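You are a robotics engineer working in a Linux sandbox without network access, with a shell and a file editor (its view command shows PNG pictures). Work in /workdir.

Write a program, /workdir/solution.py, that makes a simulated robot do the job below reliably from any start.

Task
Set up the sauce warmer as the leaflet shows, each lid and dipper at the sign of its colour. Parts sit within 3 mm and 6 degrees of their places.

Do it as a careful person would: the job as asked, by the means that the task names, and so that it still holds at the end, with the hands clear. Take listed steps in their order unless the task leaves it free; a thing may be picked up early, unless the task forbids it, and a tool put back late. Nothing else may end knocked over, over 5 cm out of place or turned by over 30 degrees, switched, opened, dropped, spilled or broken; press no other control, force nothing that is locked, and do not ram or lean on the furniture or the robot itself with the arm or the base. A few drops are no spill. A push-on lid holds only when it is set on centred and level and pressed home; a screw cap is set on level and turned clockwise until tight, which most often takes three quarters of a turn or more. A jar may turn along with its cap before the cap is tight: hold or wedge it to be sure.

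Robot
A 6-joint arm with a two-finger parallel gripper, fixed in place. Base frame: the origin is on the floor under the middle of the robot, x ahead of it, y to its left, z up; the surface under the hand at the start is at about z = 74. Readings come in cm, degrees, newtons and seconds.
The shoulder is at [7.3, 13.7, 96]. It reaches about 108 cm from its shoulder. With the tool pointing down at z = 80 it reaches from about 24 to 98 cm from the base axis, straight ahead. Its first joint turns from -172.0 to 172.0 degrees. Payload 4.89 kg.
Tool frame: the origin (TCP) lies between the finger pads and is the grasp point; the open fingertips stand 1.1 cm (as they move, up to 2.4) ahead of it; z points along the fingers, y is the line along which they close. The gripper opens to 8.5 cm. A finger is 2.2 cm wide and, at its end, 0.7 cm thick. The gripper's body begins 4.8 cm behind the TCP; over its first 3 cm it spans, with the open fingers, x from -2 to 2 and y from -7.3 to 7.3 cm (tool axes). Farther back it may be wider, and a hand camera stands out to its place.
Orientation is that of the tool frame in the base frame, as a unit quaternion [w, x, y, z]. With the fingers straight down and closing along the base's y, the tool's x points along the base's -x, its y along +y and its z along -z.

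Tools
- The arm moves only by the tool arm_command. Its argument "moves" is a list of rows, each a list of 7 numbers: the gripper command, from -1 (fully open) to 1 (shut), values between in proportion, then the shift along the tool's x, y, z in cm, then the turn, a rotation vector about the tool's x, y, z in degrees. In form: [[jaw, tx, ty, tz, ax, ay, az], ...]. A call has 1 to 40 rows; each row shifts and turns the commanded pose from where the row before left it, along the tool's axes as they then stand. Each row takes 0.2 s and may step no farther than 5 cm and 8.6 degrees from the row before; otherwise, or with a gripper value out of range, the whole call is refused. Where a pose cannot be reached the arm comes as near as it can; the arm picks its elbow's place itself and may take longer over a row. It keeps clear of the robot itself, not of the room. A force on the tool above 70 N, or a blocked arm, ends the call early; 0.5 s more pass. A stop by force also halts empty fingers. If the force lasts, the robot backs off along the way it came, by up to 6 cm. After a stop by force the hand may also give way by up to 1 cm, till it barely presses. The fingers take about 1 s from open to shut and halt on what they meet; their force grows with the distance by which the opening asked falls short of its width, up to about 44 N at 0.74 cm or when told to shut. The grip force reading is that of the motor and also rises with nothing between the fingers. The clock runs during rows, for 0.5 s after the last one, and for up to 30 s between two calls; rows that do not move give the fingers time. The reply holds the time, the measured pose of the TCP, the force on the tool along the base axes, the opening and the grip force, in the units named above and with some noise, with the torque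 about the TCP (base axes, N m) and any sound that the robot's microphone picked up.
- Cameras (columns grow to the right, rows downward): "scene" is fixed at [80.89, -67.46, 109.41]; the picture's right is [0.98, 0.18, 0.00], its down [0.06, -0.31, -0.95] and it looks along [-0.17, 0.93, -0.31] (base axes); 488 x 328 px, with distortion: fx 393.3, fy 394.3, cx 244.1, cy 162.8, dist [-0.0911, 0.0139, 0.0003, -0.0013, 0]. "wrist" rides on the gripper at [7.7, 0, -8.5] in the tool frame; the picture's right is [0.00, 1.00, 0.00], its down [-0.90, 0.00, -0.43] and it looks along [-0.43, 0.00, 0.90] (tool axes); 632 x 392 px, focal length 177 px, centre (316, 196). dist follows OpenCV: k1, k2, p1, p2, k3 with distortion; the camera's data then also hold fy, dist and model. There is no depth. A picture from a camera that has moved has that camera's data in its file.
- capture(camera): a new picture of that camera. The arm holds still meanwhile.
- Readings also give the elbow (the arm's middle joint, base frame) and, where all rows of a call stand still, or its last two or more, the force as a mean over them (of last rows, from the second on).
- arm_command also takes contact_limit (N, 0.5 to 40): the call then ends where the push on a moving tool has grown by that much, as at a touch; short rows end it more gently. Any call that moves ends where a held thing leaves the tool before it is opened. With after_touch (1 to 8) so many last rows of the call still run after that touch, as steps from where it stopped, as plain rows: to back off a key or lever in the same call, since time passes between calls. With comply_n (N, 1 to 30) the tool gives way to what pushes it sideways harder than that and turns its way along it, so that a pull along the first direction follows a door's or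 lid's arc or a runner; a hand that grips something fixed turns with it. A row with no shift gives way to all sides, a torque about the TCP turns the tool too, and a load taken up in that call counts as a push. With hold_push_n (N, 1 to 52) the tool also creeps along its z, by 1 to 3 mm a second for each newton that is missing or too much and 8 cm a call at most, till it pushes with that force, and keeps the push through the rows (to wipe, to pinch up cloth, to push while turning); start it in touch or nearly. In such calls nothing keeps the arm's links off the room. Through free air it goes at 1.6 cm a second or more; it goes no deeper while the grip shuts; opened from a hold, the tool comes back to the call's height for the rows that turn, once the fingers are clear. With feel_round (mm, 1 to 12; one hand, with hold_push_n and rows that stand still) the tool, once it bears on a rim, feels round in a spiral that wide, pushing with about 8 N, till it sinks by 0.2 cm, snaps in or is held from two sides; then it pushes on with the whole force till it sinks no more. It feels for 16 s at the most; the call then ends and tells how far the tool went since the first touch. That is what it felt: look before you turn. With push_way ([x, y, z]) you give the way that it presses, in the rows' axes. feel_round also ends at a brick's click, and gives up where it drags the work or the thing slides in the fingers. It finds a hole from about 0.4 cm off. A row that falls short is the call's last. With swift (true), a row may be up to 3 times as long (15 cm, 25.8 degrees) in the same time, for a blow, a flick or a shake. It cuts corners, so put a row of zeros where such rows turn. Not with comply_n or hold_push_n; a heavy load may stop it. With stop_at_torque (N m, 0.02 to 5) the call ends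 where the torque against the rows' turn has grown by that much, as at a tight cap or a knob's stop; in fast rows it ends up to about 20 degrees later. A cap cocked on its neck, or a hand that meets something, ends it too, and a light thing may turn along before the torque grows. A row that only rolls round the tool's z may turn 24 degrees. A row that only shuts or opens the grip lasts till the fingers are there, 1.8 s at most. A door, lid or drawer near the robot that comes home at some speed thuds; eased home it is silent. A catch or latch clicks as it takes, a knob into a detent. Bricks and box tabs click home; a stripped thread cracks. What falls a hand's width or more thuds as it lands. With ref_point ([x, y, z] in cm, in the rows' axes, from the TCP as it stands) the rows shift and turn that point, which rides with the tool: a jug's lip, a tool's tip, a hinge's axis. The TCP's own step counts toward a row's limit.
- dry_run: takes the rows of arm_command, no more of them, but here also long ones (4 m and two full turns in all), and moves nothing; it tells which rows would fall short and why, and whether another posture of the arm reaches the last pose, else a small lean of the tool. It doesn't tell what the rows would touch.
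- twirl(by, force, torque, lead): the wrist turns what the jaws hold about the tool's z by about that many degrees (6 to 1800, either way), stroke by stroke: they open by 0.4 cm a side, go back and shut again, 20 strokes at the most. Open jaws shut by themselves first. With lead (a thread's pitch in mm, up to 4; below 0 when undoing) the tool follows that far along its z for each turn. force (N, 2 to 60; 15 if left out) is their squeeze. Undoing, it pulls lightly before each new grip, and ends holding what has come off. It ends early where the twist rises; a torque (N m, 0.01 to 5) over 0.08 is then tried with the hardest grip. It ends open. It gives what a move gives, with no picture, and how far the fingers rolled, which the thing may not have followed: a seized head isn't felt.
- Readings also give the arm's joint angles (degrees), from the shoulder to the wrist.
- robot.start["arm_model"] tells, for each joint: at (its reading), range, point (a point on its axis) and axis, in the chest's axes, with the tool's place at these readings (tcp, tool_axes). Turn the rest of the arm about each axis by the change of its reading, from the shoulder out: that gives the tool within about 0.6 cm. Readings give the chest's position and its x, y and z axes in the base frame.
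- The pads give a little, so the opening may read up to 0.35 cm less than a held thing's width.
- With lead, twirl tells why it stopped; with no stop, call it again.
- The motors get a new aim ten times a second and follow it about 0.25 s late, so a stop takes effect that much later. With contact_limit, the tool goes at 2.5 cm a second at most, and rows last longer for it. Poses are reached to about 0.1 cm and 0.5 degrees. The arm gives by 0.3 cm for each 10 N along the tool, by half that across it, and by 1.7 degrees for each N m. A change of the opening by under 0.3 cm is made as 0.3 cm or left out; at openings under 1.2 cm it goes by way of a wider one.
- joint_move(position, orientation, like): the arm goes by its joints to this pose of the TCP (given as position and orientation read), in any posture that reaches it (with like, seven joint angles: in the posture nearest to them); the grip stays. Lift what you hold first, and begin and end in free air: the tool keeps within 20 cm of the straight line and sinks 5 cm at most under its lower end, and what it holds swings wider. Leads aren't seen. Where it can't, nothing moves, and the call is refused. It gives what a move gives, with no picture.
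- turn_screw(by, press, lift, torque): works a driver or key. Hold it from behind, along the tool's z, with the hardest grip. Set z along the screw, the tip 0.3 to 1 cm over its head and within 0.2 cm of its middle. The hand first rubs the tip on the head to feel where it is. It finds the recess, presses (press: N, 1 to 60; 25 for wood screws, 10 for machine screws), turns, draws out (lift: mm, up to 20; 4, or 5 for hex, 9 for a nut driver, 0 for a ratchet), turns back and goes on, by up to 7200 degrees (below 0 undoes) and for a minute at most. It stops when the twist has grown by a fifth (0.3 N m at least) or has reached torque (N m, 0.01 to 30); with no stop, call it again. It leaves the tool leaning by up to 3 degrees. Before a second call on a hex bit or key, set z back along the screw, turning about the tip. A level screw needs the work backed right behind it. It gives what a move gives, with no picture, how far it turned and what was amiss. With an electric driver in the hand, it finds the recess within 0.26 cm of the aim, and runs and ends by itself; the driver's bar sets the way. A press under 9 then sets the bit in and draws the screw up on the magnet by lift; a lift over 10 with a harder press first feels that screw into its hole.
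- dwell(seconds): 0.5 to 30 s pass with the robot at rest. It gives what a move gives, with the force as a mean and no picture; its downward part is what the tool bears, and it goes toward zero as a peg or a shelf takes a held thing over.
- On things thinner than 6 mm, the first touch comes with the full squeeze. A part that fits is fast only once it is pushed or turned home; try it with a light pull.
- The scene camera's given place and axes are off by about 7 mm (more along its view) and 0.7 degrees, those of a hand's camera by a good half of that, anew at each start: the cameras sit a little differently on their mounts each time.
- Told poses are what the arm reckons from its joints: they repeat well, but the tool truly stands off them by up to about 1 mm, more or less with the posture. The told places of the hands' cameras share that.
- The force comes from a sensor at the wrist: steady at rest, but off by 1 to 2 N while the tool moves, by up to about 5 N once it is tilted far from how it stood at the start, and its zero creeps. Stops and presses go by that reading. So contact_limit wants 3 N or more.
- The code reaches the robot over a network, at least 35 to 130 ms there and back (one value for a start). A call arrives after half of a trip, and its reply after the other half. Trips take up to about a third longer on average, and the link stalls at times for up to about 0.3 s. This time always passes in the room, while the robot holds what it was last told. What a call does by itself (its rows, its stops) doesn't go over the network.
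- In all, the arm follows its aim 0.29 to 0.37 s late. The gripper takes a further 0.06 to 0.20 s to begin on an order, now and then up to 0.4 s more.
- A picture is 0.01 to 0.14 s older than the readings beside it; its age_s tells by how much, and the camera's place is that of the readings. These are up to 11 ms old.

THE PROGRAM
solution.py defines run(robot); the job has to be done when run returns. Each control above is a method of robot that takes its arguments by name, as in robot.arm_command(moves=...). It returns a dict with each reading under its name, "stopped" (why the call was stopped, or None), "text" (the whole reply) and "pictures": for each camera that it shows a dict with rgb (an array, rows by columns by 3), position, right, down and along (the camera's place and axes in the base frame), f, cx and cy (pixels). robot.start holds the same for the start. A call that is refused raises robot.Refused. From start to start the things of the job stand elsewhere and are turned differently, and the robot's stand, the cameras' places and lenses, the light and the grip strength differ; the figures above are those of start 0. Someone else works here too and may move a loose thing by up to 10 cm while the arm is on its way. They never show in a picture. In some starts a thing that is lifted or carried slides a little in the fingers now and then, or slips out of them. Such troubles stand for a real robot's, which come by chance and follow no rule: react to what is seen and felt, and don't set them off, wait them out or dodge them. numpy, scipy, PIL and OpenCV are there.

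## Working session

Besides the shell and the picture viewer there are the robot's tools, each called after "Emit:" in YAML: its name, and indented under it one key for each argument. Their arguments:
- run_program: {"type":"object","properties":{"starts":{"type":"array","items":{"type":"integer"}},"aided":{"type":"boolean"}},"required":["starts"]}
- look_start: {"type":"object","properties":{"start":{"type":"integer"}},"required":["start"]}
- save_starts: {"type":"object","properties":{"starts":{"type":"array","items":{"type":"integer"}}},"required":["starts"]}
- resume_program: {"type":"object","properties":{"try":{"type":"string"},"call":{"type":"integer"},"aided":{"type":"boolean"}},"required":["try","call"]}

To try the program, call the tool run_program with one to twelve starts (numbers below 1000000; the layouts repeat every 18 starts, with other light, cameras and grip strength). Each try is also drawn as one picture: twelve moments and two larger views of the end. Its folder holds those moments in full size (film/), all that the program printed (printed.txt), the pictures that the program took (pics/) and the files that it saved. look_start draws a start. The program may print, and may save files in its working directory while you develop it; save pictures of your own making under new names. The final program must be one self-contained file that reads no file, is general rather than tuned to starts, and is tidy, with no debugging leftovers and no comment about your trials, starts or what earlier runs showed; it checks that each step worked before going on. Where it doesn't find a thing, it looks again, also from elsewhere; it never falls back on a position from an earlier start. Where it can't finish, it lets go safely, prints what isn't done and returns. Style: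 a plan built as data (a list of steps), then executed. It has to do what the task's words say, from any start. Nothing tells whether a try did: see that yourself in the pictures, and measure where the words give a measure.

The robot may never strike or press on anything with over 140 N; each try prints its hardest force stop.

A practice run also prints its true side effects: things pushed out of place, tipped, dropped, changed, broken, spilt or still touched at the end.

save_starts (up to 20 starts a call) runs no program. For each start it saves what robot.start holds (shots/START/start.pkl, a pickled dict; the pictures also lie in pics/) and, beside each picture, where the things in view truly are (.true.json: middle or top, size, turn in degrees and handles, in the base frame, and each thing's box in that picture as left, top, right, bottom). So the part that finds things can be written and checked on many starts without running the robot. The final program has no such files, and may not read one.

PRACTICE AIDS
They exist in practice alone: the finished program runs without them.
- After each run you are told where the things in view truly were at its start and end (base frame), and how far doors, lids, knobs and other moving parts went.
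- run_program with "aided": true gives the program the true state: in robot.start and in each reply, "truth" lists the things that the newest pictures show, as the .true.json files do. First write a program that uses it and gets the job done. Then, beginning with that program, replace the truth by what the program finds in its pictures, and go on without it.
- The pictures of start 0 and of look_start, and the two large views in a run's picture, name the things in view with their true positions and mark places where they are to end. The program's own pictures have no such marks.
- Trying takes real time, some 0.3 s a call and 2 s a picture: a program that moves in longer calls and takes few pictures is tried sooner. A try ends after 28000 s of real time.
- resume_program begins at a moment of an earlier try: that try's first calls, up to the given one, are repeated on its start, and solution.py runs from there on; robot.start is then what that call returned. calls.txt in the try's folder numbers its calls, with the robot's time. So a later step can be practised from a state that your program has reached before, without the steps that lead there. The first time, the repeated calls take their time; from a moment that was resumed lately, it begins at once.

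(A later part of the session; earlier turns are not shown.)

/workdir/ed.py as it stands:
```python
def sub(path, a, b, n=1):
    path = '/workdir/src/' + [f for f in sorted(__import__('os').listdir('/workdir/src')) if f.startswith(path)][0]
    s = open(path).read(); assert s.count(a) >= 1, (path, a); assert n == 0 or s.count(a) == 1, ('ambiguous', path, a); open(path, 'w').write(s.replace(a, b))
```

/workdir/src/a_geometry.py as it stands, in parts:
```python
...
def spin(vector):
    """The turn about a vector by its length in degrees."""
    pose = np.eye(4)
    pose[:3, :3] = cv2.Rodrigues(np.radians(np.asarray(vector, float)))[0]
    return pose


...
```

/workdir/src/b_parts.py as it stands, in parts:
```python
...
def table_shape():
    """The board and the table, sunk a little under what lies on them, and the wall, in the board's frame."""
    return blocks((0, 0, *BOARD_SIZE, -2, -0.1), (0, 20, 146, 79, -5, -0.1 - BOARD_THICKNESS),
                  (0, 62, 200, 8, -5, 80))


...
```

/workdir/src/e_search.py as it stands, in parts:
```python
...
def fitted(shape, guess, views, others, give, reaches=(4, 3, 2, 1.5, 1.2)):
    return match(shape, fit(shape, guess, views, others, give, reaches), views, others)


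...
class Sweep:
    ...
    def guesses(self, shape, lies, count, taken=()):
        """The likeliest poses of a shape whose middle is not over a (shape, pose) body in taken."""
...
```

```bash
cd /workdir; rm -f inject.txt; echo 40 > maxtrouble.txt; python3 - <<'E'
from ed import sub
sub('h_','''                for guess in sweep.guesses(shape, [spin(yaw * Z) for yaw in range(0, 180, 2)], 1):
                    found = fitted(shape, guess, views, (), give=(5, 5, 0.1, 0.1, 0.1, 5), reaches=(6, 4, 3, 2))
                    if found.support > 0.1:
                        pose = found.pose
                        world.board = pose if pose[:2, 1] @ pose[:2, 3] > 0 else pose @ spin(180 * Z)
                        world.furniture = [table_shape()]
                        return views
''','''                found = [fitted(shape, guess, views, (), give=(5, 5, 0.1, 0.1, 0.1, 5), reaches=(6, 4, 3, 2))
                         for guess in sweep.guesses(shape, [spin(yaw * Z) for yaw in range(0, 180, 2)], 7)]
                best = max(found, key=lambda candidate: candidate.support, default=None)
                if best and best.support > 0.45 - 0.05 * len(views):
                    pose = best.pose
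                    world.board = pose if pose[:2, 1] @ pose[:2, 3] > 0 else pose @ spin(180 * Z)
                    world.furniture = [table_shape()]
                    return views
''')
E
cat src/a_geometry.py src/b_parts.py
```

```text
"""Sets up the sauce warmer as its leaflet shows.

Every part is found by fitting a model of its edges to pictures of the hand camera. A grasp is
chosen that is clear of all other things both where the part lies and where it goes. The part is
looked at again in the hand, lowered into its seat by touch, and checked there.

Units are cm, degrees and newtons. A pose is a 4 x 4 matrix, in the robot's base frame unless
its name or comment says otherwise.
"""
import collections
import contextlib
import dataclasses
import functools
import itertools
from dataclasses import dataclass

import cv2
import numpy as np
from scipy import ndimage
from scipy.spatial.transform import Rotation


# ---------------------------------------------------------------------------------- geometry

X, Y, Z = np.eye(3)


def shift(*offset):
    pose = np.eye(4)
    pose[:3, 3] = np.ravel(offset)
    return pose


def spin(vector):
    """The turn about a vector by its length in degrees."""
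    pose = np.eye(4)
    pose[:3, :3] = cv2.Rodrigues(np.radians(np.asarray(vector, float)))[0]
    return pose


def spin_of(pose):
    return Rotation.from_matrix(pose[:3, :3]).as_rotvec(degrees=True)


def inverse(pose):
    return np.linalg.inv(pose)


def moved(pose, points):
    return np.asarray(points) @ pose[:3, :3].T + pose[:3, 3]


def norm(vectors):
    return np.linalg.norm(vectors, axis=-1)


def unit(vectors):
    return vectors / np.maximum(norm(vectors), 1e-9)[..., None]


def cross(a, b):
    """The cross product of two single vectors (much quicker than numpy's for these)."""
    return np.array([a[1] * b[2] - a[2] * b[1], a[2] * b[0] - a[0] * b[2], a[0] * b[1] - a[1] * b[0]])


def angle_between(a, b):
    return np.degrees(np.arccos(np.clip(unit(a) @ unit(b), -1, 1)))


def swing(a, b):
    """The shortest turn that takes direction a to direction b, as a vector."""
    return unit(cross(a, b)) * angle_between(a, b)


def nudged(pose, offset=(0, 0, 0), turn=(0, 0, 0), about=None):
    """The pose turned about a point (its own origin if none) and shifted, along the base axes."""
    about = pose[:3, 3] if about is None else about
    return shift(about + offset) @ spin(turn) @ shift(-about) @ pose


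def heading(pose):
    return np.degrees(np.arctan2(pose[1, 0], pose[0, 0]))


def wrapped(degrees):
    return (degrees + 180) % 360 - 180


def gap(pose, goal):
    """How far two poses lie apart, in cm and in degrees."""
    return norm(pose[:3, 3] - goal[:3, 3]), norm(spin_of(inverse(pose) @ goal))


def spaced(a, b, step):
    """Points about one step apart along a line, without its ends."""
    a, b = np.asarray(a, float), np.asarray(b, float)
    count = max(1, round(float(norm(b - a)) / step))
    return a + np.outer((np.arange(count) + 0.5) / count, b - a)


def ring(count):
    """Level directions, evenly spread."""
    angles = np.linspace(0, 2 * np.pi, count, endpoint=False)
    return np.c_[np.cos(angles), np.sin(angles), 0 * angles]


class Shape:
    """Boxes and upright cylinders with cuts through them, and the edges and colours they show."""

    def __init__(self, step=0.35):
        self.step = step
        self.solids, self.cuts = [], []     # rows of: middle, half size, whether round
        self.drums = []                     # round walls, whose outline moves with the view
        self.points, self.tangents = np.zeros((0, 3)), np.zeros((0, 3))
        self.facing = np.zeros((0, 3))      # the side from which alone an edge shows, if any
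        self.patches = {}                   # colour: rows of a point and its normal
        self.dyed = None                    # a block that is all of one colour: colour, middle, half size
        self.mark = None                    # points round a word or a wick, and the side from which it shows

    def edge(self, points, tangents, facing):
        self.points = np.vstack([self.points, points])
        self.tangents = np.vstack([self.tangents, np.broadcast_to(tangents, points.shape)])
        self.facing = np.vstack([self.facing, np.broadcast_to(facing, points.shape)])

    def line(self, *corners, facing=0):
        for a, b in itertools.pairwise(np.array(corners, float)):
            self.edge(spaced(a, b, self.step), unit(b - a), facing)

    def rectangle(self, x, y, length, width, z, facing=0):
        self.line(*[(x + i * length / 2, y + j * width / 2, z)
                    for i, j in ((1, 1), (-1, 1), (-1, -1), (1, -1), (1, 1))], facing=facing)

    def circle(self, x, y, radius, z, facing=0, flare=0):
        out = ring(4 * round(1.6 * radius / self.step))
        self.edge(out * radius + (x, y, z), np.cross(Z, out), facing + flare * out)

    def box(self, x, y, length, width, low, high, edges="", cut=False):
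        (self.cuts if cut else self.solids).append(
            (x, y, (low + high) / 2, length / 2, width / 2, (high - low) / 2 + 0.01 * cut, 0))
        for z, facing in self.levels(low, high, edges):
            self.rectangle(x, y, length, width, z, facing)
        if "side" in edges:
            for i, j in itertools.product((-length / 2, length / 2), (-width / 2, width / 2)):
                self.line((x + i, y + j, low), (x + i, y + j, high))

    def cylinder(self, x, y, radius, low, high, edges="", cut=False):
        (self.cuts if cut else self.solids).append(
            (x, y, (low + high) / 2, radius, radius, (high - low) / 2 + 0.01 * cut, 1))
        for z, facing in self.levels(low, high, edges):
            self.circle(x, y, radius, z, facing)
        if "side" in edges:
            self.drums.append((spaced((x, y, low), (x, y, high), self.step), radius))

    @staticmethod
    def levels(low, high, edges):
        """A sheet shows only the outline of the face that is turned to the eye."""
        named = {"top": [(high, 0)], "foot": [(low, 0)], "sheet": [(high, Z), (low, -Z)]}
        return [level for name in edges.split() for level in named.get(name, [])]

    def paint(self, colour, points, normals=0):
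        """Points at which a colour shows; if they have normals, only while these point up."""
        rows = np.c_[points, np.broadcast_to(normals, np.shape(points))]
        self.patches[colour] = np.vstack([self.patches.get(colour, np.zeros((0, 6))), rows])

    def paint_wall(self, colour, radius, heights, rise=0.0):
        for z in heights:
            self.paint(colour, ring(16) * radius + z * Z, unit(ring(16) + rise * Z))

    def dye(self, colour):
        """The solid that was added last is all of a colour."""
        *middle, a, b, c, is_round = self.solids[-1]
        self.dyed = colour, np.array(middle), np.array([a, b, c]) * ((0.75, 0.75, 1) if is_round else 1)

    def colours_at(self, pose):
        """For each colour that shows at a pose, where it does."""
        up = {colour: np.where(rows[:, 3:].any(1), rows[:, 3:] @ pose[2, :3], 1)
              for colour, rows in self.patches.items()}
        least = min(0.6, max(values.max() for values in up.values()) - 0.05)
        return {colour: moved(pose, rows[up[colour] > least, :3])
                for colour, rows in self.patches.items() if up[colour].max() > least}

    def edges_from(self, eye):
        """Points and tangents of all edges, hidden or not, for an eye in the shape's frame."""
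        shown = ((eye - self.points) * self.facing).sum(1) >= 0
        points, tangents = [self.points[shown]], [self.tangents[shown]]
        for axis, radius in self.drums:
            to_eye = (eye - axis[0]) * (1, 1, 0)
            cos = radius / max(norm(to_eye), 1e-6)
            if cos < 0.9:
                for side in (-1, 1):
                    out = cos * unit(to_eye) + side * np.sqrt(1 - cos ** 2) * np.cross(Z, unit(to_eye))
                    points.append(axis + radius * out)
                    tangents.append(np.tile(Z, (len(axis), 1)))
        return np.vstack(points), np.vstack(tangents)

    @staticmethod
    def crossings(bodies, starts, ways):
        """How far along each ray it enters and leaves each body."""
        bodies = np.array(bodies)
        at, ways = starts[:, None] - bodies[:, :3], np.where(abs(ways) < 1e-7, 1e-7, ways)[:, None]
        half, is_round = bodies[:, 3:6] * np.sign(ways), bodies[:, 6] > 0
        near, far = (-half - at) / ways, (half - at) / ways
        enter, leave = near.max(-1), far.min(-1)
        a, b = (ways[..., :2] ** 2).sum(-1), (at * ways)[..., :2].sum(-1)
        root = np.sqrt(np.maximum(b * b - a * ((at[..., :2] ** 2).sum(-1) - bodies[:, 3] ** 2), 0))
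        return (np.where(is_round, np.maximum(enter, (-b - root) / a), enter),
                np.where(is_round, np.minimum(leave, (-b + root) / a), leave))

    def hides(self, points, eye):
        """Which points the shape hides from an eye, all in the shape's frame."""
        ways = unit(eye - points)
        enter, leave = self.crossings(self.solids, points, ways)
        enter = np.maximum(enter, 0)
        blocked = (leave - enter > 0.06) & (enter < norm(eye - points)[:, None])
        if self.cuts:
            cut_in, cut_out = self.crossings(self.cuts, points, ways)
            blocked &= ~((cut_in[:, None] < enter[..., None] + 0.05)
                         & (cut_out[:, None] > leave[..., None] - 0.05)).any(-1)
        return blocked.any(-1)

    def distance(self, points, bore=2.0):
        """How far points in the shape's frame lie outside it (negative inside); round cuts go deeper by bore."""
        def nearest(bodies, bore):
            bodies = np.array(bodies)
            at, is_round = points[:, None] - bodies[:, :3], bodies[:, 6] > 0
            x, y, z = np.moveaxis(abs(at) - bodies[:, 3:6], -1, 0)
            x = np.where(is_round, np.hypot(at[..., 0], at[..., 1]) - bodies[:, 3], x)
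            over = np.stack([x, np.where(is_round, -np.inf, y), z - bore * is_round])
            return (np.sqrt((np.maximum(over, 0) ** 2).sum(0)) + np.minimum(over.max(0), 0)).min(1)
        outside = nearest(self.solids, 0)
        return np.maximum(outside, -nearest(self.cuts, bore)) if self.cuts else outside

    def outline(self):
        """Points about 1 cm apart along the rims of all its solids, and round the middle of tall round ones."""
        rims = Shape(step=1.0)
        for x, y, z, a, b, c, is_round in self.solids:
            if is_round:
                for level in (z - c, z, z + c) if c > 1 else (z - c, z + c):
                    rims.circle(x, y, a, level)
            else:
                rims.box(x, y, 2 * a, 2 * b, z - c, z + c, "top side foot")
        return rims.points

    def bounds(self):
        solids = np.array(self.solids)
        return (solids[:, :3] - solids[:, 3:6]).min(0), (solids[:, :3] + solids[:, 3:6]).max(0)

    def middle(self):
        return np.mean(self.bounds, axis=0)

    def radius(self):
        return norm(self.bounds[1] - self.middle)


# ------------------------------------------------------------------------------------- parts
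# A shape's origin is the middle of its foot. The base's x runs along it, its signs are at -y.

TABLE_HEIGHT = 74.0
BOARD_SIZE = np.array([88.0, 34.0])
BOARD_THICKNESS = 1.0
COLOURS = ("red", "green", "yellow")
PITCH = 9.0                                  # between the three places of the warmer
DECK = 1.8                                   # height of the base's deck
CANDLE_Y, DIPPER_Y, SIGN_Y = -1.0, 6.4, -7.84
PANEL_X, PANEL_HEIGHT, SIGN_HEIGHT = 14.0, 8.0, 4.38
PLATE_THICKNESS, RIM_THICKNESS, POT_HEIGHT, LID_PLUG = 0.5, 0.3, 5.2, 0.5


def either_way(*values):
    return sorted({sign * value for value in values for sign in (-1, 1)})


def board_shape():
    shape = Shape(step=1.5)
    shape.box(0, 0, *BOARD_SIZE, -BOARD_THICKNESS, 0, "top")
    shape.paint("wood", [(x, y, 0) for x in range(-43, 44, 2) for y in range(-16, 17, 4)])
    shape.paint("grey", [(x, y, 0) for x in range(-48, 49, 2) for y in range(-18, 19, 4)
                         if abs(x) > 44 or abs(y) > 17])
    return shape


def leaflet_shape():
    shape = Shape(step=0.7)
    shape.box(0, 14.85, 42.0, 29.7, -0.3, 0, "top")
    shape.paint("white", [(x, y, 0) for x in np.linspace(-20, 20, 21) for y in (0.5, 1.5)]
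                + [(x, y, 0) for x in either_way(17, 19, 20.5) for y in (3, 5, 7)])
    return shape


def base_shape():
    shape = Shape(step=0.5)
    shape.box(0, 0, 29.87, 17.47, 0, DECK, "top")
    for x in (-PITCH, 0, PITCH):
        for y, inner, top in ((CANDLE_Y, 2.29, 2.4), (DIPPER_Y, 1.89, 2.95)):
            shape.cylinder(x, y, inner + 0.3, DECK, top, "top foot")
            shape.cylinder(x, y, inner, DECK, top, "foot", cut=True)
            shape.circle(x, y, inner, top - 0.09)
        shape.box(x, SIGN_Y, 5.92, 1.21, DECK, 2.96, "top side foot")
        shape.box(x, SIGN_Y, 5.34, 0.6, DECK, 2.96, cut=True)
        shape.rectangle(x, SIGN_Y, 5.32, 0.57, 2.8)
    for x in (-PANEL_X, PANEL_X):
        shape.box(x, CANDLE_Y, 1.19, 9.68, DECK, 3.97, "top side foot")
        shape.box(x, CANDLE_Y, 0.64, 9.16, DECK, 3.97, cut=True)
        shape.rectangle(x, CANDLE_Y, 0.62, 9.14, 3.8)
    shape.paint("grey", [(x, y, DECK) for x in (-13, -4.5, 4.5, 13) for y in (-6.5, -3, 2, 5, 8)])
    return shape


def candle_shape():
    shape = Shape(step=0.25)
    shape.cylinder(0, 0, 2.19, 0, 2.18, "top side foot")
    shape.circle(0, 0, 2.0, 2.18)
    shape.paint("white", np.vstack([ring(8) * 1.6, ring(4) * 0.7]) + (0, 0, 2.17), Z)
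    shape.paint("grey", ring(8) * 1.3, -Z)
    shape.paint_wall("grey", 2.1, (0.6, 1.6), -0.2)
    shape.mark = np.mgrid[-0.5:0.51:0.1, -0.5:0.51:0.1, 2.3:2.4].reshape(3, -1).T, Z
    return shape


def panel_shape(faces=True):
    """Without its faces, only its corners: all that tells its pose when it is seen edge on."""
    shape = Shape(step=0.3)
    shape.box(0, 0, 0.47, 8.94, 0, PANEL_HEIGHT - 0.02)
    shape.box(0, 0, 0.47, 3.96, PANEL_HEIGHT - 0.02, 8.95)
    shape.box(0, 0, 0.47, 3.44, 8.95, 9.19)
    corners = [(4.47, 0), (4.47, 7.98), (1.98, 7.98), (1.72, 9.19)]
    corners += [(-y, z) for y, z in corners[::-1]]
    for y, z in corners:
        shape.edge(np.array([(x, y, z) for x in (-0.1, 0, 0.1)]), X, 0)
    for side in (-1, 1) if faces else ():
        x = 0.23 * side
        shape.line(*[(x, y, z) for y, z in corners + corners[:1]])
        for y in either_way(0.8, 2.4):
            shape.line((x, y - 0.19, 2.84), (x, y - 0.19, 6.34), (x, y + 0.19, 6.34),
                       (x, y + 0.19, 2.84), (x, y - 0.19, 2.84), facing=side * X)
    shape.paint("grey", [(0, y, 8.0) for y in either_way(2.6, 3.3, 4)] + [(0, y, 9.1) for y in (-1.3, 0, 1.3)], Z)
    for side in (X, -X):
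        shape.paint("grey", [(0, y, z) for y in (-3.5, 0, 3.5) for z in (1.2, 4.5, 7.2)], side)
    return shape


def plate_shape():
    shape = Shape(step=0.45)
    shape.box(0, 0, 30.46, 9.43, 0, PLATE_THICKNESS, "sheet")
    for x in (-PITCH, 0, PITCH):
        shape.cylinder(x, 0, 3.7, 0, PLATE_THICKNESS, "sheet", cut=True)
    for x in (-PANEL_X, PANEL_X):
        shape.box(x, 0, 0.65, 4.19, 0, PLATE_THICKNESS, "sheet", cut=True)
    shape.paint("grey", [(x, y, PLATE_THICKNESS) for x in (-13, -4.5, 4.5, 13) for y in (-3.5, 3.5)])
    return shape


def pot_shape():
    shape = Shape(step=0.3)
    shape.cylinder(0, 0, 4.17, POT_HEIGHT - RIM_THICKNESS, POT_HEIGHT - 0.02, "sheet")
    shape.cylinder(0, 0, 3.58, 0, POT_HEIGHT - RIM_THICKNESS, "side")
    shape.cylinder(0, 0, 3.43, 0.15, POT_HEIGHT - 0.02, "top foot", cut=True)
    shape.circle(0, 0, 3.58, 0, facing=-Z)
    shape.paint("grey", np.vstack([ring(12) * 3.8, ring(4) * 2]) + (0, 0, POT_HEIGHT - 0.05), Z)
    shape.paint("grey", ring(8) * 2.5, -Z)
    shape.paint_wall("grey", 3.5, (1.2, 3.6), -0.2)
    return shape


def lid_shape(colour):
    shape = Shape(step=0.25)
    shape.cylinder(0, 0, 3.25, 0, LID_PLUG)
    shape.cylinder(0, 0, 4.1, LID_PLUG, 0.8, "sheet")
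    shape.cylinder(0, 0, 1.06, 0.8, 3.1, "top side foot")
    shape.dye(colour)
    shape.paint(colour, [(x, y, z) for x, y, _ in ring(4) * 0.6 for z in (1.5, 2.7)], Z)
    shape.paint_wall(colour, 0.6, (1.5, 2.7), 0.5)
    shape.paint("grey", ring(12) * 3.5 + (0, 0, 0.8))
    return shape


def dipper_shape(colour):
    """The stem stands on the cup's +y side."""
    shape = Shape(step=0.25)
    shape.cylinder(0, 0, 1.78, 0, 3.0, "side")
    shape.cylinder(0, 0, 1.62, 0.15, 3.0, cut=True)
    shape.circle(0, 0, 1.65, 3.0, Z)
    shape.circle(0, 0, 1.78, 0, -Z)
    for z in (0, 3.0):
        shape.circle(0, 0, 1.78, z, -Z, flare=1)
    shape.box(0, 1.5, 0.98, 0.22, 3.05, 10.0, "side")
    shape.box(0, 1.5, 1.48, 1.06, 10.08, 13.92, "top side foot")
    shape.dye(colour)
    shape.paint(colour, [(x, 1.5, z) for x in (-0.35, 0.35) for z in (10.7, 11.6, 12.5, 13.4)])
    return shape


def sign_shape(colour):
    shape = Shape(step=0.25)
    shape.box(0, 0, 5.14, 0.47, 0, SIGN_HEIGHT, "top side foot")
    shape.dye(colour)
    shape.paint(colour, [(x, 0, z) for x in (-2.2, -1.1, 0, 1.1, 2.2) for z in (4.0, 3.5, 1.6)])
    shape.mark = np.mgrid[-2:2.01:0.1, 0:1, 2.6:3.51:0.15].reshape(3, -1).T, 0 * X
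    return shape


def blocks(*boxes):
    shape = Shape()
    for box in boxes:
        shape.box(*box)
    return shape


def slotted(length, width, height):
    """A stand for a sheet."""
    shape = blocks((0, 0, length, width, 0, height))
    shape.box(0, 0, length - 0.65, width - 0.65, 0, height, cut=True)
    return shape


def table_shape():
    """The board and the table, sunk a little under what lies on them, and the wall, in the board's frame."""
    return blocks((0, 0, *BOARD_SIZE, -2, -0.1), (0, 20, 146, 79, -5, -0.1 - BOARD_THICKNESS),
                  (0, 62, 200, 8, -5, 80))


@dataclass(frozen=True, eq=False)
class Grasp:
    """A way to hold a part: the tool's pose in the part's frame."""
    tool: np.ndarray
    width: float
    cost: float
    sidle: float = 0.0              # the fingers come in from this far along the tool's x
    wedging: tuple = ()             # the tool's poses from closing the fingers on, if it then leans over
    grounded: bool = False          # the fingertips go down to what the part lies on
    rearing: tuple = ()             # the part is first turned up: about which point, and which way then points up
    makeshift: bool = False         # it is not sure enough to put the part into its seat
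    blind: bool = False             # the camera cannot tell how the part slides in it
    profile: Shape = None           # what shows of the part in the fingers, if that is not its shape

    @property
    def first(self):
        """The tool's pose in which the fingers close."""
        return self.wedging[0] if self.wedging else self.tool

    @property
    def opening(self):
        return min(self.width + (0.95 if self.grounded else 1.2), FULL_OPENING)


def grasps(points, closings, width, leans, depths, cost=0.0, sidles=(0.0,), **traits):
    """Grasps from above, leaning about the closing line, with the tips some depth past a point."""
    result = []
    for point, closing, lean, sidle in itertools.product(points, closings, leans, sidles):
        axes, along = np.eye(4), -X if closing[2] else -Z
        axes[:3, :3] = np.c_[cross(closing, along), closing, along]
        result += [Grasp(shift(point) @ axes @ spin(lean * Y) @ shift(0, 0, depth - fingertip(width)),
                         width, cost + min(abs(lean), 75) / 50 + 0.7 * rank, sidle, **traits)
                   for rank, depth in enumerate(depths)]
    return result


def all_round(points, closings, width, depth, leans=range(-180, 180, 20), **traits):
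    """Grasps that only serve to get a part out of an awkward place."""
    return grasps(points, closings, width, leans, (depth,), 1.5, makeshift=True, **traits)


def flat_grasps(height, closings, width, leans, **traits):
    """Grasps on the edges of a sheet that lies flat: the fingers' lowest corners are at its far face."""
    result = []
    for grasp in grasps([0 * X], closings, width, either_way(*leans), (0,), 2, grounded=True, **traits):
        down = unit(grasp.tool[:3, 2] * (1, 1, 0))
        corners = moved(grasp.tool, [(x, 0, fingertip(width)) for x in (-1.1, 1.1)])
        lowest = corners[(corners @ (down + 0.01 * Z)).argmax()]
        result.append(dataclasses.replace(grasp, tool=shift(0.1 * down + height * Z - lowest) @ grasp.tool))
    return result


def sign_grasps():
    """Seen at a flat angle, a sign's face is a mirror and its foot does not show; such grasps cost more."""
    ends = X, -X
    result = (grasps([(0, 0, 3.4)], ends, 5.2, either_way(*range(0, 100, 12)), (1.4, 0.9))
              + grasps(np.outer((0.8, 2.0, 3.2), Z), ends, 5.2, either_way(*range(45, 181, 15)), (0.3,), cost=0.5)
              + flat_grasps(3.4, ends, 5.2, (35, 48, 60, 90, 115)))
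    sights = [abs(unit(moved(grasp.tool, CAMERA_IN_TOOL[:3, 3]))[1]) for grasp in result]
    return ([dataclasses.replace(grasp, cost=grasp.cost + 2 * ramp(sight, 0.38, 0.28))
             for grasp, sight in zip(result, sights)]
            + all_round([(0, 0, 2.2)], (Z, -Z), 4.38, 0.3, either_way(90), grounded=True)
            + all_round([(0, 0, 2.2)], (Y, -Y), 0.5, -0.8, range(-180, 180, 30)))


def plate_grasps():
    """The plate is too wide for the fingers, and too heavy to stay level when pinched off its middle.

    So a bridge between its holes is pinched and raised and, while the far end still rests, the hand
    leans over until one finger is under the bridge and the other on top. Where there is no room
    under the plate for that, it is raised on its far end until it is steep enough to hang in the pinch.
    """
    result = []
    for side in (-1, 1):
        bridge = np.array([side * PITCH / 2, 0, PLATE_THICKNESS / 2])
        result += grasps([bridge], (X, -X), 1.45, [0], (0.25,), cost=3, grounded=True, makeshift=True,
                         rearing=(-side * 15.23 * X, moved(spin(side * 58 * Y), Z)))
        for grasp in grasps([bridge], (X, -X), 1.45, [0], (1.35,)):
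            *path, tool = [nudged(shift(-0.5 * Z) @ grasp.tool, lift * Z, -lean * side * Y, bridge)
                           for lift, lean in ((2.0, 13), (2.7, 26), (2.7, 55), (0, 43))]
            result.append(dataclasses.replace(grasp, tool=tool, wedging=(grasp.tool, *path), grounded=True))
    return result


@dataclass(frozen=True, eq=False)
class Kind:
    name: str
    shape: Shape
    symmetry: int           # so many turns about its z leave it the same; 0 if it is round
    rests: tuple            # how it may stand: (turn, heights of its lowest point over the board)
    tumbles: tuple = ()     # the turns in which it may lie after a fall, the handiest first
    grasps: tuple = ()
    stand: Shape = None     # what holds it up at the start
    entry: float = 0.0      # how deep it goes into its seat
    drop: float = 0.0       # how far over its seat the fingers have to let it go
    play: float = 0.0       # how far off the middle of its seat it is sure to go in
    steady: tuple = (0,)    # the tilts at which it can be let go on the board, to end up standing
    heavy: bool = False     # it sags in the fingers, shoves what it falls on, and is put down only on its stand

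    def equivalents(self, pose):
        """The poses that are the same as one, for all that shows."""
        return [pose @ spin(turn * Z) for turn in range(0, 360, 360 // (self.symmetry or 24))]

    @property
    def falls(self):
        """The rests in which it may lie on the board or the table."""
        return tuple((turn, [height]) for turn in self.tumbles for height in (0, -BOARD_THICKNESS))

    def slants(self):
        """Turns in which it may lie or lean on other things after a fall, unless they are too many to try."""
        rolls = range(0, 360 // self.symmetry, 45) if self.symmetry else [0]
        leaning = [spin_of(spin(tilt * X) @ spin(roll * Z)) for tilt in range(20, 180, 25) for roll in rolls]
        return [0 * X, *self.tumbles, *leaning] if self.tumbles and self.symmetry != 1 and not self.heavy else []


def make_kinds():
    on_board, on_table = (0 * X, [0.0]), (0 * X, [-BOARD_THICKNESS])

    def anywhere(tilt):
        return on_board, on_table, (tilt * X, [-BOARD_THICKNESS])
    rolled = [spin_of(spin((94.5 + 6.5 * np.cos(np.radians(roll))) * X) @ spin(roll * Z))
              for roll in range(0, 360, 40)]
    both_x, both_y, both_z, edge_on = (X, -X), (Y, -Y), (Z, -Z), panel_shape(faces=False)
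    kinds = [
        Kind("leaflet", leaflet_shape(), 1, ((60 * X, [-0.8]),), stand=blocks((0, 14, 41.6, 27, -15, -0.3))),
        Kind("base", base_shape(), 1, (on_board,)),
        Kind("plate", plate_shape(), 2, ((0 * X, [1.5]),), (0 * X,), plate_grasps(),
             blocks(*[(x, 0, 0.6, 11, -1.5, 0) for x in either_way(PITCH / 2)]), entry=1.2, play=0.04,
             heavy=True),
        Kind("pot", pot_shape(), 0, anywhere(15), (-97 * Y, 180 * Y),
             grasps([(0, 0, 5.05)], [Y], 8.3, either_way(0, 12, 24, 36), (0.8,), sidles=(-3, 3))
             + grasps([(0, 0, 2.0)], [Y], 7.16, either_way(*range(60, 181, 15)), (0.8,), cost=1)
             + all_round([(2.6, 0, 2.6)], both_z, 5.2, 0.8, [0])
             + all_round([(3.8, 0, 5.05)], both_x, 0.74, 0.8, either_way(0, 25, 50)),
             entry=4.9, drop=0.9, play=0.05),
        Kind("candle", candle_shape(), 0, anywhere(19), (-90 * Y, 180 * Y),
             grasps([(0, 0, 1.75)], [Y], 4.38, either_way(0, 12, 24, 36, 48, 60), (0.8, 0.45))
             + grasps([(0, 0, 1.0)], [Y], 4.38, either_way(*range(75, 181, 15)), (0.6, 0), cost=1)
             + all_round([(1.2, 0, 1.1)], both_z, 2.18, 0.6, [0]), entry=0.6),
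        *(Kind(f"{colour} lid", lid_shape(colour), 0, anywhere(15), (-141 * Y, 180 * Y),
               grasps([(0, 0, 2.4)], [Y], 2.2, either_way(0, 12, 24, 36, 48), (1.15, 0.7))
               + all_round([(0, 0, 2.2)], [Y], 2.2, 0.6, either_way(60, 75, 90, 105))
               + all_round([(0, 0, 0.65)], [Y], 8.2, 0.8, either_way(*range(45, 136, 15)))
               + all_round([(0, 0, 0.65)], [Y], 8.2, 0.8, either_way(150, 165, 180), sidles=(-3, 3))
               + all_round([(2.7, 0, 0.4)], both_z, 0.8, 0.5, [0]), entry=0.5, play=0.1, steady=(0, 30, 55))
          for colour in COLOURS),
        *(Kind(f"{colour} sign", sign_shape(colour), 2, (on_board,), (90 * X,), sign_grasps(),
               slotted(6.1, 1.3, 1.25), entry=1.2)
          for colour in COLOURS),
        *(Kind(f"{colour} dipper", dipper_shape(colour), 1, (on_board, on_table), rolled,
               grasps([(0, 1.5, 12.2)], both_y, 1.2, either_way(0, 15, 30, 45, 60), (1.5,))
               + grasps([(0, 1.5, 12.2)], both_x, 1.6, either_way(0, 15, 30, 45, 60), (1.5,))
               + grasps([(0, 0, 1.8)], ring(24), 3.6, either_way(40, 50, 62, 75, 90, 105, 120), (0.6,),
                        makeshift=True, blind=True)
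               + all_round([(0, -0.4, 1.5)], both_z, 3.0, 0.5)
               + all_round([(0, 1.5, 5.5), (0, 1.5, 8)], both_x, 0.98, 0.5, either_way(60, 90, 120))
               + all_round([(0, 1.5, 12)], both_x, 1.6, 0.3, either_way(75, 90, 110, 130))
               + all_round([(0, 1.5, 12)], both_y, 1.2, 0.3, either_way(75, 90, 110, 130)),
               entry=1.2)
          for colour in COLOURS),
        Kind("panel", panel_shape(), 2, (on_board,), (90 * Y,),
             grasps([(0, 0, 8.0)], both_x, 0.5, either_way(0, 15, 30, 45), (1.5,), profile=edge_on)
             + grasps([(0, y, 7.0) for y in either_way(2.8)], both_x, 0.5, either_way(*range(0, 61, 15)), (1.5,),
                      cost=1, profile=edge_on)
             + flat_grasps(8.8, both_y, 3.96, (35, 45, 55), rearing=(0 * X, Z))
             + all_round([(0, y, 4.0) for y in either_way(3.3)], both_z, 7.98, 0.3, (0, 180), grounded=True)
             + all_round([(0, y, 4.0) for y in either_way(3.3)], both_z, 7.98, 0.3, range(-180, 180, 30))
             + all_round([(0, y, z) for y in (-3.2, 0, 3.2) for z in (1.2, 4, 6.8)], both_x, 0.5, 0,
                         range(-180, 180, 30)),
             slotted(1.3, 9.9, 1.6), entry=2.2, steady=())]
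    return {kind.name: kind for kind in kinds}
```

```bash
cd /workdir; cat src/c_gripper.py src/d_vision.py src/f_arm.py
```

```text
# ----------------------------------------------------------------------------------- gripper

FULL_OPENING = 8.5
CAMERA_IN_TOOL = shift(7.65, 0, -8.6) @ spin(-25.46 * Y) @ spin(90 * Z)


def fingertip(opening):
    """How far ahead of the TCP the fingertips stand."""
    return np.sqrt(5.715 ** 2 - (opening / 2 - 0.6) ** 2) - 3.265


def finger_blocks(opening):
    """The fingers, their links and the palm as convex blocks: (outline in y and z, half of x)."""
    y, z = opening / 2, fingertip(opening)
    elbow = (6.4 + 0.17 * y, -6.0 - 0.7 * y)
    right = [([(y, z), (y + 0.75, z), (y + 0.75, z - 3.8), (y, z - 3.8)], 1.1),
             ([(y + 0.7, z - 0.6), (y + 1.4, z - 0.8), (y + 1.45, z - 4.4), (y + 0.7, z - 4.4)], 1.0),
             ([(y + 0.1, z - 3.9), (y + 1.5, z - 3.8), (y + 1.5, z - 5.0), (1.9, -8.6), (0.6, -7.8),
               (y + 0.1, z - 4.6)], 1.95),
             ([(y + 1.4, z - 4.2), (y + 3.0, z - 4.2), (y + 3.45, z - 4.8), elbow,
               (elbow[0] - 0.6, elbow[1] - 1.2), (3.0, -9.8), (y + 1.4, z - 5.4)], 1.4)]
    left = [([(-a, b) for a, b in outline], half) for outline, half in right]
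    palm = [(1.6, -4.9), (3.0, -6.0), (4.3, -9.0), (3.8, -10.5)]
    return right + left + [(palm + [(-a, b) for a, b in palm[::-1]], 1.9)]


@functools.cache
def hand_shape(opening):
    """The gripper roughly, for what it hides from its own camera."""
    tip = fingertip(opening)
    return blocks((0, 0, 3.9, 13, -10, -4.9),
                  *[(0, y, 2.2, 1.4, tip - 4, tip) for y in either_way(opening / 2 + 0.7)],
                  *[(0, y, 3.9, 3.3, -5, tip - 3.9) for y in either_way(opening / 2 + 1.7)])


@functools.cache
def hand_balls(opening):
    """Small balls all over the gripper, its camera and the wrist: rows of x, y, z and radius."""
    balls = []
    for outline, half in finger_blocks(opening):
        fine = half < 1.2
        step, radius = (0.55, 0.0) if fine else (1.2, 0.2)
        rim = np.vstack([np.vstack([a, spaced(a, b, step)])
                         for a, b in itertools.pairwise(outline + outline[:1])])
        sides = np.linspace(-half, half, 3)
        balls += [(x, y, z, radius) for x in sides for y, z in rim]
        balls += [(x, *np.mean(outline, axis=0), radius) for x in sides]
    balls += [(0, 0, z, 4.0) for z in (-14, -17, -20)] + [(x, y, -11, 0.8) for x, y, _ in 3.2 * ring(12)]
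    balls += [(-4.3, y, z, 1.3) for y in (-0.9, 0.9) for z in (-9.6, -11.4)]
    balls += [(8.4, 0, -10.2, 2.1), (6.5, 0, -11.5, 1.5), (4.5, 0, -12.5, 1.5)]
    return np.array(balls)


# ------------------------------------------------------------------------------------ vision

HUES = {"red": (3, 13), "green": (118, 30), "yellow": (45, 7), "wood": (39, 7)}    # middle, half range


def ramp(values, zero, one):
    return np.clip((values - zero) / (one - zero), 0, 1)


def hue_fit(hue, colour, leeway=0):
    middle, half = HUES[colour]
    return ramp(abs(wrapped(hue - middle)) - half - leeway, 5, 0)


def sample(image, pixels):
    """Interpolated values of an image at an array of pixels of shape (n, m, 2)."""
    if not pixels.size:
        return np.zeros(pixels.shape[:2] + image.shape[2:])
    return cv2.remap(image, pixels.astype(np.float32), None, cv2.INTER_LINEAR,
                     borderMode=cv2.BORDER_REPLICATE)


def grain(tones):
    """The way across a picture's edges, as cosine and sine of twice its angle; both are 0 off the edges."""
    dx, dy = (cv2.Sobel(tones, -1, *order, scale=1 / 8) for order in ((1, 0), (0, 1)))
    xx, yy, xy = (np.einsum("ijk,ijk->ij", a, b) for a, b in ((dx, dx), (dy, dy), (dx, dy)))
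    return (xx - yy) / (xx + yy + 0.003), 2 * xy / (xx + yy + 0.003)


class Mount:
    """How the hand camera truly sits, as a pose in the frame of the camera as it is told."""

    def __init__(self):
        self.pose = np.eye(4)


class View:
    """One picture of the hand camera."""

    def __init__(self, picture, opening, mount):
        self.rgb, self.mount = picture["rgb"], mount
        self.focal, self.centre = picture["f"], np.array([picture["cx"], picture["cy"]]) - 0.5
        self.told = shift(picture["position"])
        axes = np.c_[picture["right"], picture["down"], picture["along"]]
        self.told[:3, :3] = Rotation.from_matrix(axes).as_matrix()
        self.free = self.mask_gripper(opening)
        self.carried = []       # the (shape, pose) in the fingers, which hides things in this view alone

    def mask_gripper(self, opening):
        mask = np.zeros(self.rgb.shape[:2], np.uint8)
        to_camera = inverse(CAMERA_IN_TOOL @ self.mount.pose)
        for outline, half in finger_blocks(opening):
            corners = moved(to_camera, [(x, y, z) for y, z in outline for x in (-half, half)])
            pixels = corners[:, :2] / np.maximum(corners[:, 2:], 0.5) * self.focal + self.centre
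            cv2.fillConvexPoly(mask, cv2.convexHull(np.int32(pixels.round())), 1)
        mask[[0, -1]] = mask[:, [0, -1]] = 1
        return ndimage.distance_transform_edt(mask == 0).astype(np.float32)

    @property
    def camera(self):
        return self.told @ self.mount.pose

    @property
    def eye(self):
        return self.camera[:3, 3]

    def tones(self):
        """The picture, smoothed, with edges in shade about as strong as edges in light."""
        smooth = cv2.GaussianBlur(self.rgb.astype(np.float32), (0, 0), 0.55)
        return np.log(smooth + 0.25 * np.median(smooth))

    def grain(self):
        return cv2.GaussianBlur(np.dstack(grain(self.tones)) * (self.free > 3)[..., None], (0, 0), 1.2)

    @property
    def hsv(self):
        """Hue, saturation and brightness, without the cast that shows on the grey gripper.

        What is overexposed is left as it is.
        """
        gripper = self.rgb[ndimage.binary_erosion(self.free == 0, iterations=8)].mean(0)
        balanced = np.float32(self.rgb / 255 * (gripper[1] / gripper) ** ramp(self.rgb / 255, 1, 0.85))
        return cv2.cvtColor(cv2.GaussianBlur(balanced, (0, 0), 0.7), cv2.COLOR_RGB2HSV)

    def colours(self):
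        """For each colour, how well each pixel fits it."""
        hue, strength, light = cv2.split(self.hsv)

        def hued(colour, *strengths):
            return hue_fit(hue, colour) * ramp(strength, *strengths) * ramp(light, 0.06, 0.12)
        grey = ramp(strength, 0.27, 0.17)
        return {"red": hued("red", 0.42, 0.55), "green": hued("green", 0.22, 0.35),
                "yellow": hued("yellow", 0.52, 0.64), "wood": hued("wood", 0.18, 0.26),
                "grey": grey, "white": grey * ramp(light / np.median(light), 0.9, 1.25)}

    def tinge(self, colour):
        """How well each pixel fits a colour that may be washed out by gloss."""
        hue, strength, _ = cv2.split(self.hsv)
        return hue_fit(hue, colour, leeway=7) * ramp(strength, 0.12, 0.22)

    def project(self, points):
        """Pixels and depths of points."""
        local = moved(inverse(self.camera), points)
        depth = np.maximum(local[..., 2], 0.01)
        return local[..., :2] / depth[..., None] * self.focal + self.centre, depth

    def directions(self, points, tangents):
        """The pixels of edge points, and the ways along and across their edges in the picture."""
        pixels = self.project(points)[0]
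        along = unit(self.project(points + 0.05 * tangents)[0] - pixels)
        return pixels, along, np.c_[-along[:, 1], along[:, 0]]

    def shows(self, pixels, margin=0):
        """Which pixels lie in the picture and off the gripper."""
        column = np.clip(pixels[..., 0].round(), 0, self.free.shape[1] - 1).astype(int)
        row = np.clip(pixels[..., 1].round(), 0, self.free.shape[0] - 1).astype(int)
        return self.free[row, column] > margin

    def sees(self, points, bodies):
        """Which points are in the picture and not behind any of the (shape, pose) bodies."""
        seen, eye = self.shows(self.project(points)[0]), self.eye
        ways = unit(points - eye)
        for shape, pose in [*bodies, *self.carried]:
            to_body = moved(pose, shape.middle) - eye
            near = seen & (norm(np.cross(ways, to_body)) < shape.radius)
            if near.any():
                to_shape = inverse(pose)
                seen[near] = ~shape.hides(moved(to_shape, points[near]), moved(to_shape, eye))
        return seen

    def edges_of(self, shape, pose, others):
        """The visible edge points of a shape and their tangents, in the shape's frame."""
        points, tangents = shape.edges_from(moved(inverse(pose), self.eye))
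        placed, turned = moved(pose, points), tangents @ pose[:3, :3].T
        pixels, _, across = self.directions(placed, turned)
        keep = norm(np.cross(unit(placed - self.eye), turned)) > 0.25
        keep &= self.shows(pixels + 3 * across) & self.shows(pixels - 3 * across)
        keep[keep] = self.sees(placed[keep], [(shape, pose), *others])
        _, apart = np.unique(pixels[keep] // 1.5 @ (1, 1000), return_index=True)
        return points[keep][apart], tangents[keep][apart]

    def measure(self, points, tangents, reach):
        """Looks across modelled edges for the picture's edges, as far as reach pixels.

        Gives for each point the offset found in pixels, how clear the edge is (0 to 1), and how
        fast the point's pixel crosses the edge when the point shifts along the base axes.
        """
        (pixels, along, across), depth = self.directions(points, tangents), self.project(points)[1]
        steps = np.arange(-round(2 * reach) - 2, round(2 * reach) + 3) / 2
        lines = pixels[:, None] + steps[:, None] * across[:, None]
        before, middle, after = (sample(self.tones, lines + side * along[:, None])
                                 for side in (-1.2, 0, 1.2))
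        profile = (before + middle + after) / 3
        slope = norm(profile[:, 2:] - profile[:, :-2])
        drift = norm(after - before)[:, 1:-1] / 2.4
        steps = steps[1:-1]
        peak = (slope[:, 1:-1] >= slope[:, 2:]) & (slope[:, 1:-1] > slope[:, :-2])
        clear = ramp(slope, 0.02, 0.1) * ramp(drift / (slope + 1e-6), 0.55, 0.25)
        merit = peak * (clear * np.sqrt(slope) * np.exp(-(steps / reach) ** 2))[:, 1:-1]
        rows, best = np.arange(len(points)), merit.argmax(1) + 1
        a, b, c = (slope[rows, best + k] for k in (-1, 0, 1))
        offset = steps[best] + 0.25 * np.clip((a - c) / np.minimum(a - 2 * b + c, -1e-9), -1, 1)
        rate = np.c_[across * self.focal, -(across * (pixels - self.centre)).sum(1)] / depth[:, None]
        return offset, clear[rows, best] * (merit.max(1) > 0), rate @ self.camera[:3, :3].T


def edge_equations(view, pose, pivot, edges, reach):
    """Weighted equations for a small shift and turn of a shape about a point of its own, from one view."""
    points = moved(pose, edges[0])
    offset, clear, rate = view.measure(points, edges[1] @ pose[:3, :3].T, reach)
    weight = np.sqrt(clear / (1 + (offset / (0.4 * reach)) ** 2))
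    rate = rate * weight[:, None]
    arms = points - moved(pose, pivot)
    return np.c_[rate, np.radians(np.cross(arms, rate))], offset * weight, points


# --------------------------------------------------------------------------------------- arm

class Trouble(Exception):
    """Something did not go as planned; the step may be tried again."""

    weight = 1      # it uses up so many of the step's attempts


class Gone(Trouble):
    """A long search for a thing was in vain."""

    weight = 6


class BadHold(Trouble):
    """The part in the hand has to be put down and taken anew."""


class Missing(Trouble):
    """Things are not where they were thought to be."""

    def __init__(self, things, reason=None):
        super().__init__(reason or "not where it was: " + ", ".join(thing.kind.name for thing in things))
        self.things = things


def tool_pose(position, yaw, lean=(0, 0, 0)):
    """The tool pointing down, its camera behind it as seen along yaw, then leaned by a turn."""
    return shift(position) @ spin(lean) @ spin(yaw * Z) @ spin(180 * Y)


def yaw_and_lean(pose):
    lean = swing(-Z, pose[:3, 2])
    return heading(spin(-lean) @ pose @ spin(-180 * Y)), lean


def line(start, goal, step=3.0):
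    """Poses along a straight move, a step apart at most."""
    offset, turn = goal[:3, 3] - start[:3, 3], spin_of(goal @ inverse(start))
    count = int(max(norm(offset) / step, norm(turn) / min(8.0, 4 * step))) + 1
    return [nudged(start, offset * k / count, turn * k / count) for k in range(1, count + 1)]


class Links:
    """The arm's inverse kinematics in the posture it starts in: elbow up, wrist outward."""

    MAST = (-5.0, -14.0)        # stands on the pedestal, behind the arm
    # for angles of the first joint, how far the upper arm can lean back before it nears the mast
    LEAN_BACK = (-5, 20, 30, 42, 72, 100, 115), (50, 37, 23, 16, 14.5, 5, 0)

    def __init__(self, start):
        model = start["arm_model"]
        point, axis = np.array(model["point"]) + start["chest position"], np.array(model["axis"])
        sideways, tcp = axis[1], np.add(model["tcp"], start["chest position"])

        def in_plane(vector):
            return norm(vector - sideways * (vector @ sideways))
        self.shoulder = point[0]
        self.upper, self.fore = in_plane(point[3] - point[1]), in_plane(point[4] - point[3])
        self.offset = (point[5] - point[0]) @ sideways
        self.hand = (tcp - point[5]) @ axis[6]
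        self.knuckle = in_plane(tcp - self.hand * axis[6] - point[5])
        self.overshoot = 0.0

    def admit(self, pose):
        """Widens the limits as far as to take in the pose that the arm is in, so that it can get away."""
        self.overshoot = max(self.overshoot + 0.1 - self.solve(pose)[0], 0)

    def solve(self, pose):
        """For a tool pose: room left to the arm's limits, last joint angle, points along the arm."""
        along = pose[:3, 2]
        wrist = pose[:3, 3] - self.hand * along - self.shoulder
        turn = np.arctan2(wrist[1], wrist[0]) - np.arcsin(min(1, self.offset / np.hypot(*wrist[:2])))
        out, sideways = np.array([np.cos(turn), np.sin(turn), 0]), np.array([-np.sin(turn), np.cos(turn), 0])
        back = unit(cross(sideways, along))
        joint = wrist + self.knuckle * back
        forearm_end = joint - self.offset * sideways
        span = norm(forearm_end)
        roll = np.degrees(np.arctan2(cross(back, pose[:3, 0]) @ along, back @ pose[:3, 0]))
        foot = (self.upper ** 2 - self.fore ** 2 + span ** 2) / (2 * span)
        elbow = unit(forearm_end) * foot + cross(unit(forearm_end), sideways) * np.sqrt(
            max(self.upper ** 2 - foot ** 2, 0))
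        points = self.shoulder + [wrist, (wrist + joint) / 2, joint, (joint + forearm_end) / 2,
                                  *(forearm_end + np.outer(np.arange(6) / 5, elbow - forearm_end))]
        lean_back = np.degrees(np.arctan2(-elbow @ out, elbow[2]))
        room = min(self.upper + self.fore - 1.0 - span, span - 15.0, forearm_end @ out - 5.0,
                   (173 - abs(roll)) / 3, (60 - abs(angle_between(sideways, along) - 90)) / 3,
                   norm(points[:8, :2] - self.MAST).min() - 12.0,
                   (np.interp(np.degrees(turn), *self.LEAN_BACK) - lean_back) / 2)
        return room + self.overshoot, roll, points


class Arm:
    """The robot's controls in terms of poses, and its latest readings."""

    def __init__(self, robot):
        self.robot, self.links, self.mount = robot, Links(robot.start), Mount()
        self.jaw = -1.0
        self.note(robot.start)

    def note(self, reply):
        w, x, y, z = reply["orientation"]
        self.pose = shift(reply["position"])
        self.pose[:3, :3] = Rotation.from_quat([x, y, z, w]).as_matrix()
        self.links.admit(self.pose)
        self.opening = reply["gripper_width"]
        self.stopped = reply["stopped"] or ("out of reach" if "out of reach" in reply["text"] else None)

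    def rows(self, poses):
        steps = [inverse(a) @ b for a, b in itertools.pairwise([self.pose, *poses])]
        return [[self.jaw, *step[:3, 3].tolist(), *spin_of(step).tolist()] for step in steps]

    def can_follow(self, route, then):
        """Whether the arm can go along a route, and then on to up to ten poses."""
        some = route[::-(len(route) // 30 + 1)][::-1]
        return "fall short" not in self.robot.dry_run(moves=self.rows([*some, *then]))["text"]

    def follow(self, poses, **options):
        """Goes through poses that lie a row apart. Tells whether it got through without a stop."""
        rows = self.rows(poses)
        for start in range(0, len(rows), 40):
            self.note(self.robot.arm_command(moves=rows[start:start + 40], **options))
            if self.stopped:
                return False
        return True

    def glide(self, *legs, **options):
        """Goes straight from goal to goal, each given with its step. Tells whether it got through."""
        poses = [self.pose]
        for goal, step in legs:
            poses += [*line(poses[-1], goal, step), goal]
        return self.follow(poses[1:], **options)

    def settle(self, goal, points):
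        """Goes to a pose near by, again and again till some points of the tool are well in line."""
        for _ in range(4):
            if norm((moved(self.pose, points) - moved(goal, points)) * (1, 1, 0.3)).max() < 0.06:
                break
            if not self.glide((goal, 0.5)):
                raise Trouble(f"the arm was stopped: {self.stopped}")

    def set_opening(self, opening):
        self.jaw = float(np.clip(1 - 2 * opening / FULL_OPENING, -1, 1))
        self.follow([self.pose, self.pose])

    def look(self):
        picture = self.robot.capture(camera="wrist")["pictures"]["wrist"]
        return View(picture, self.opening, self.mount)
```

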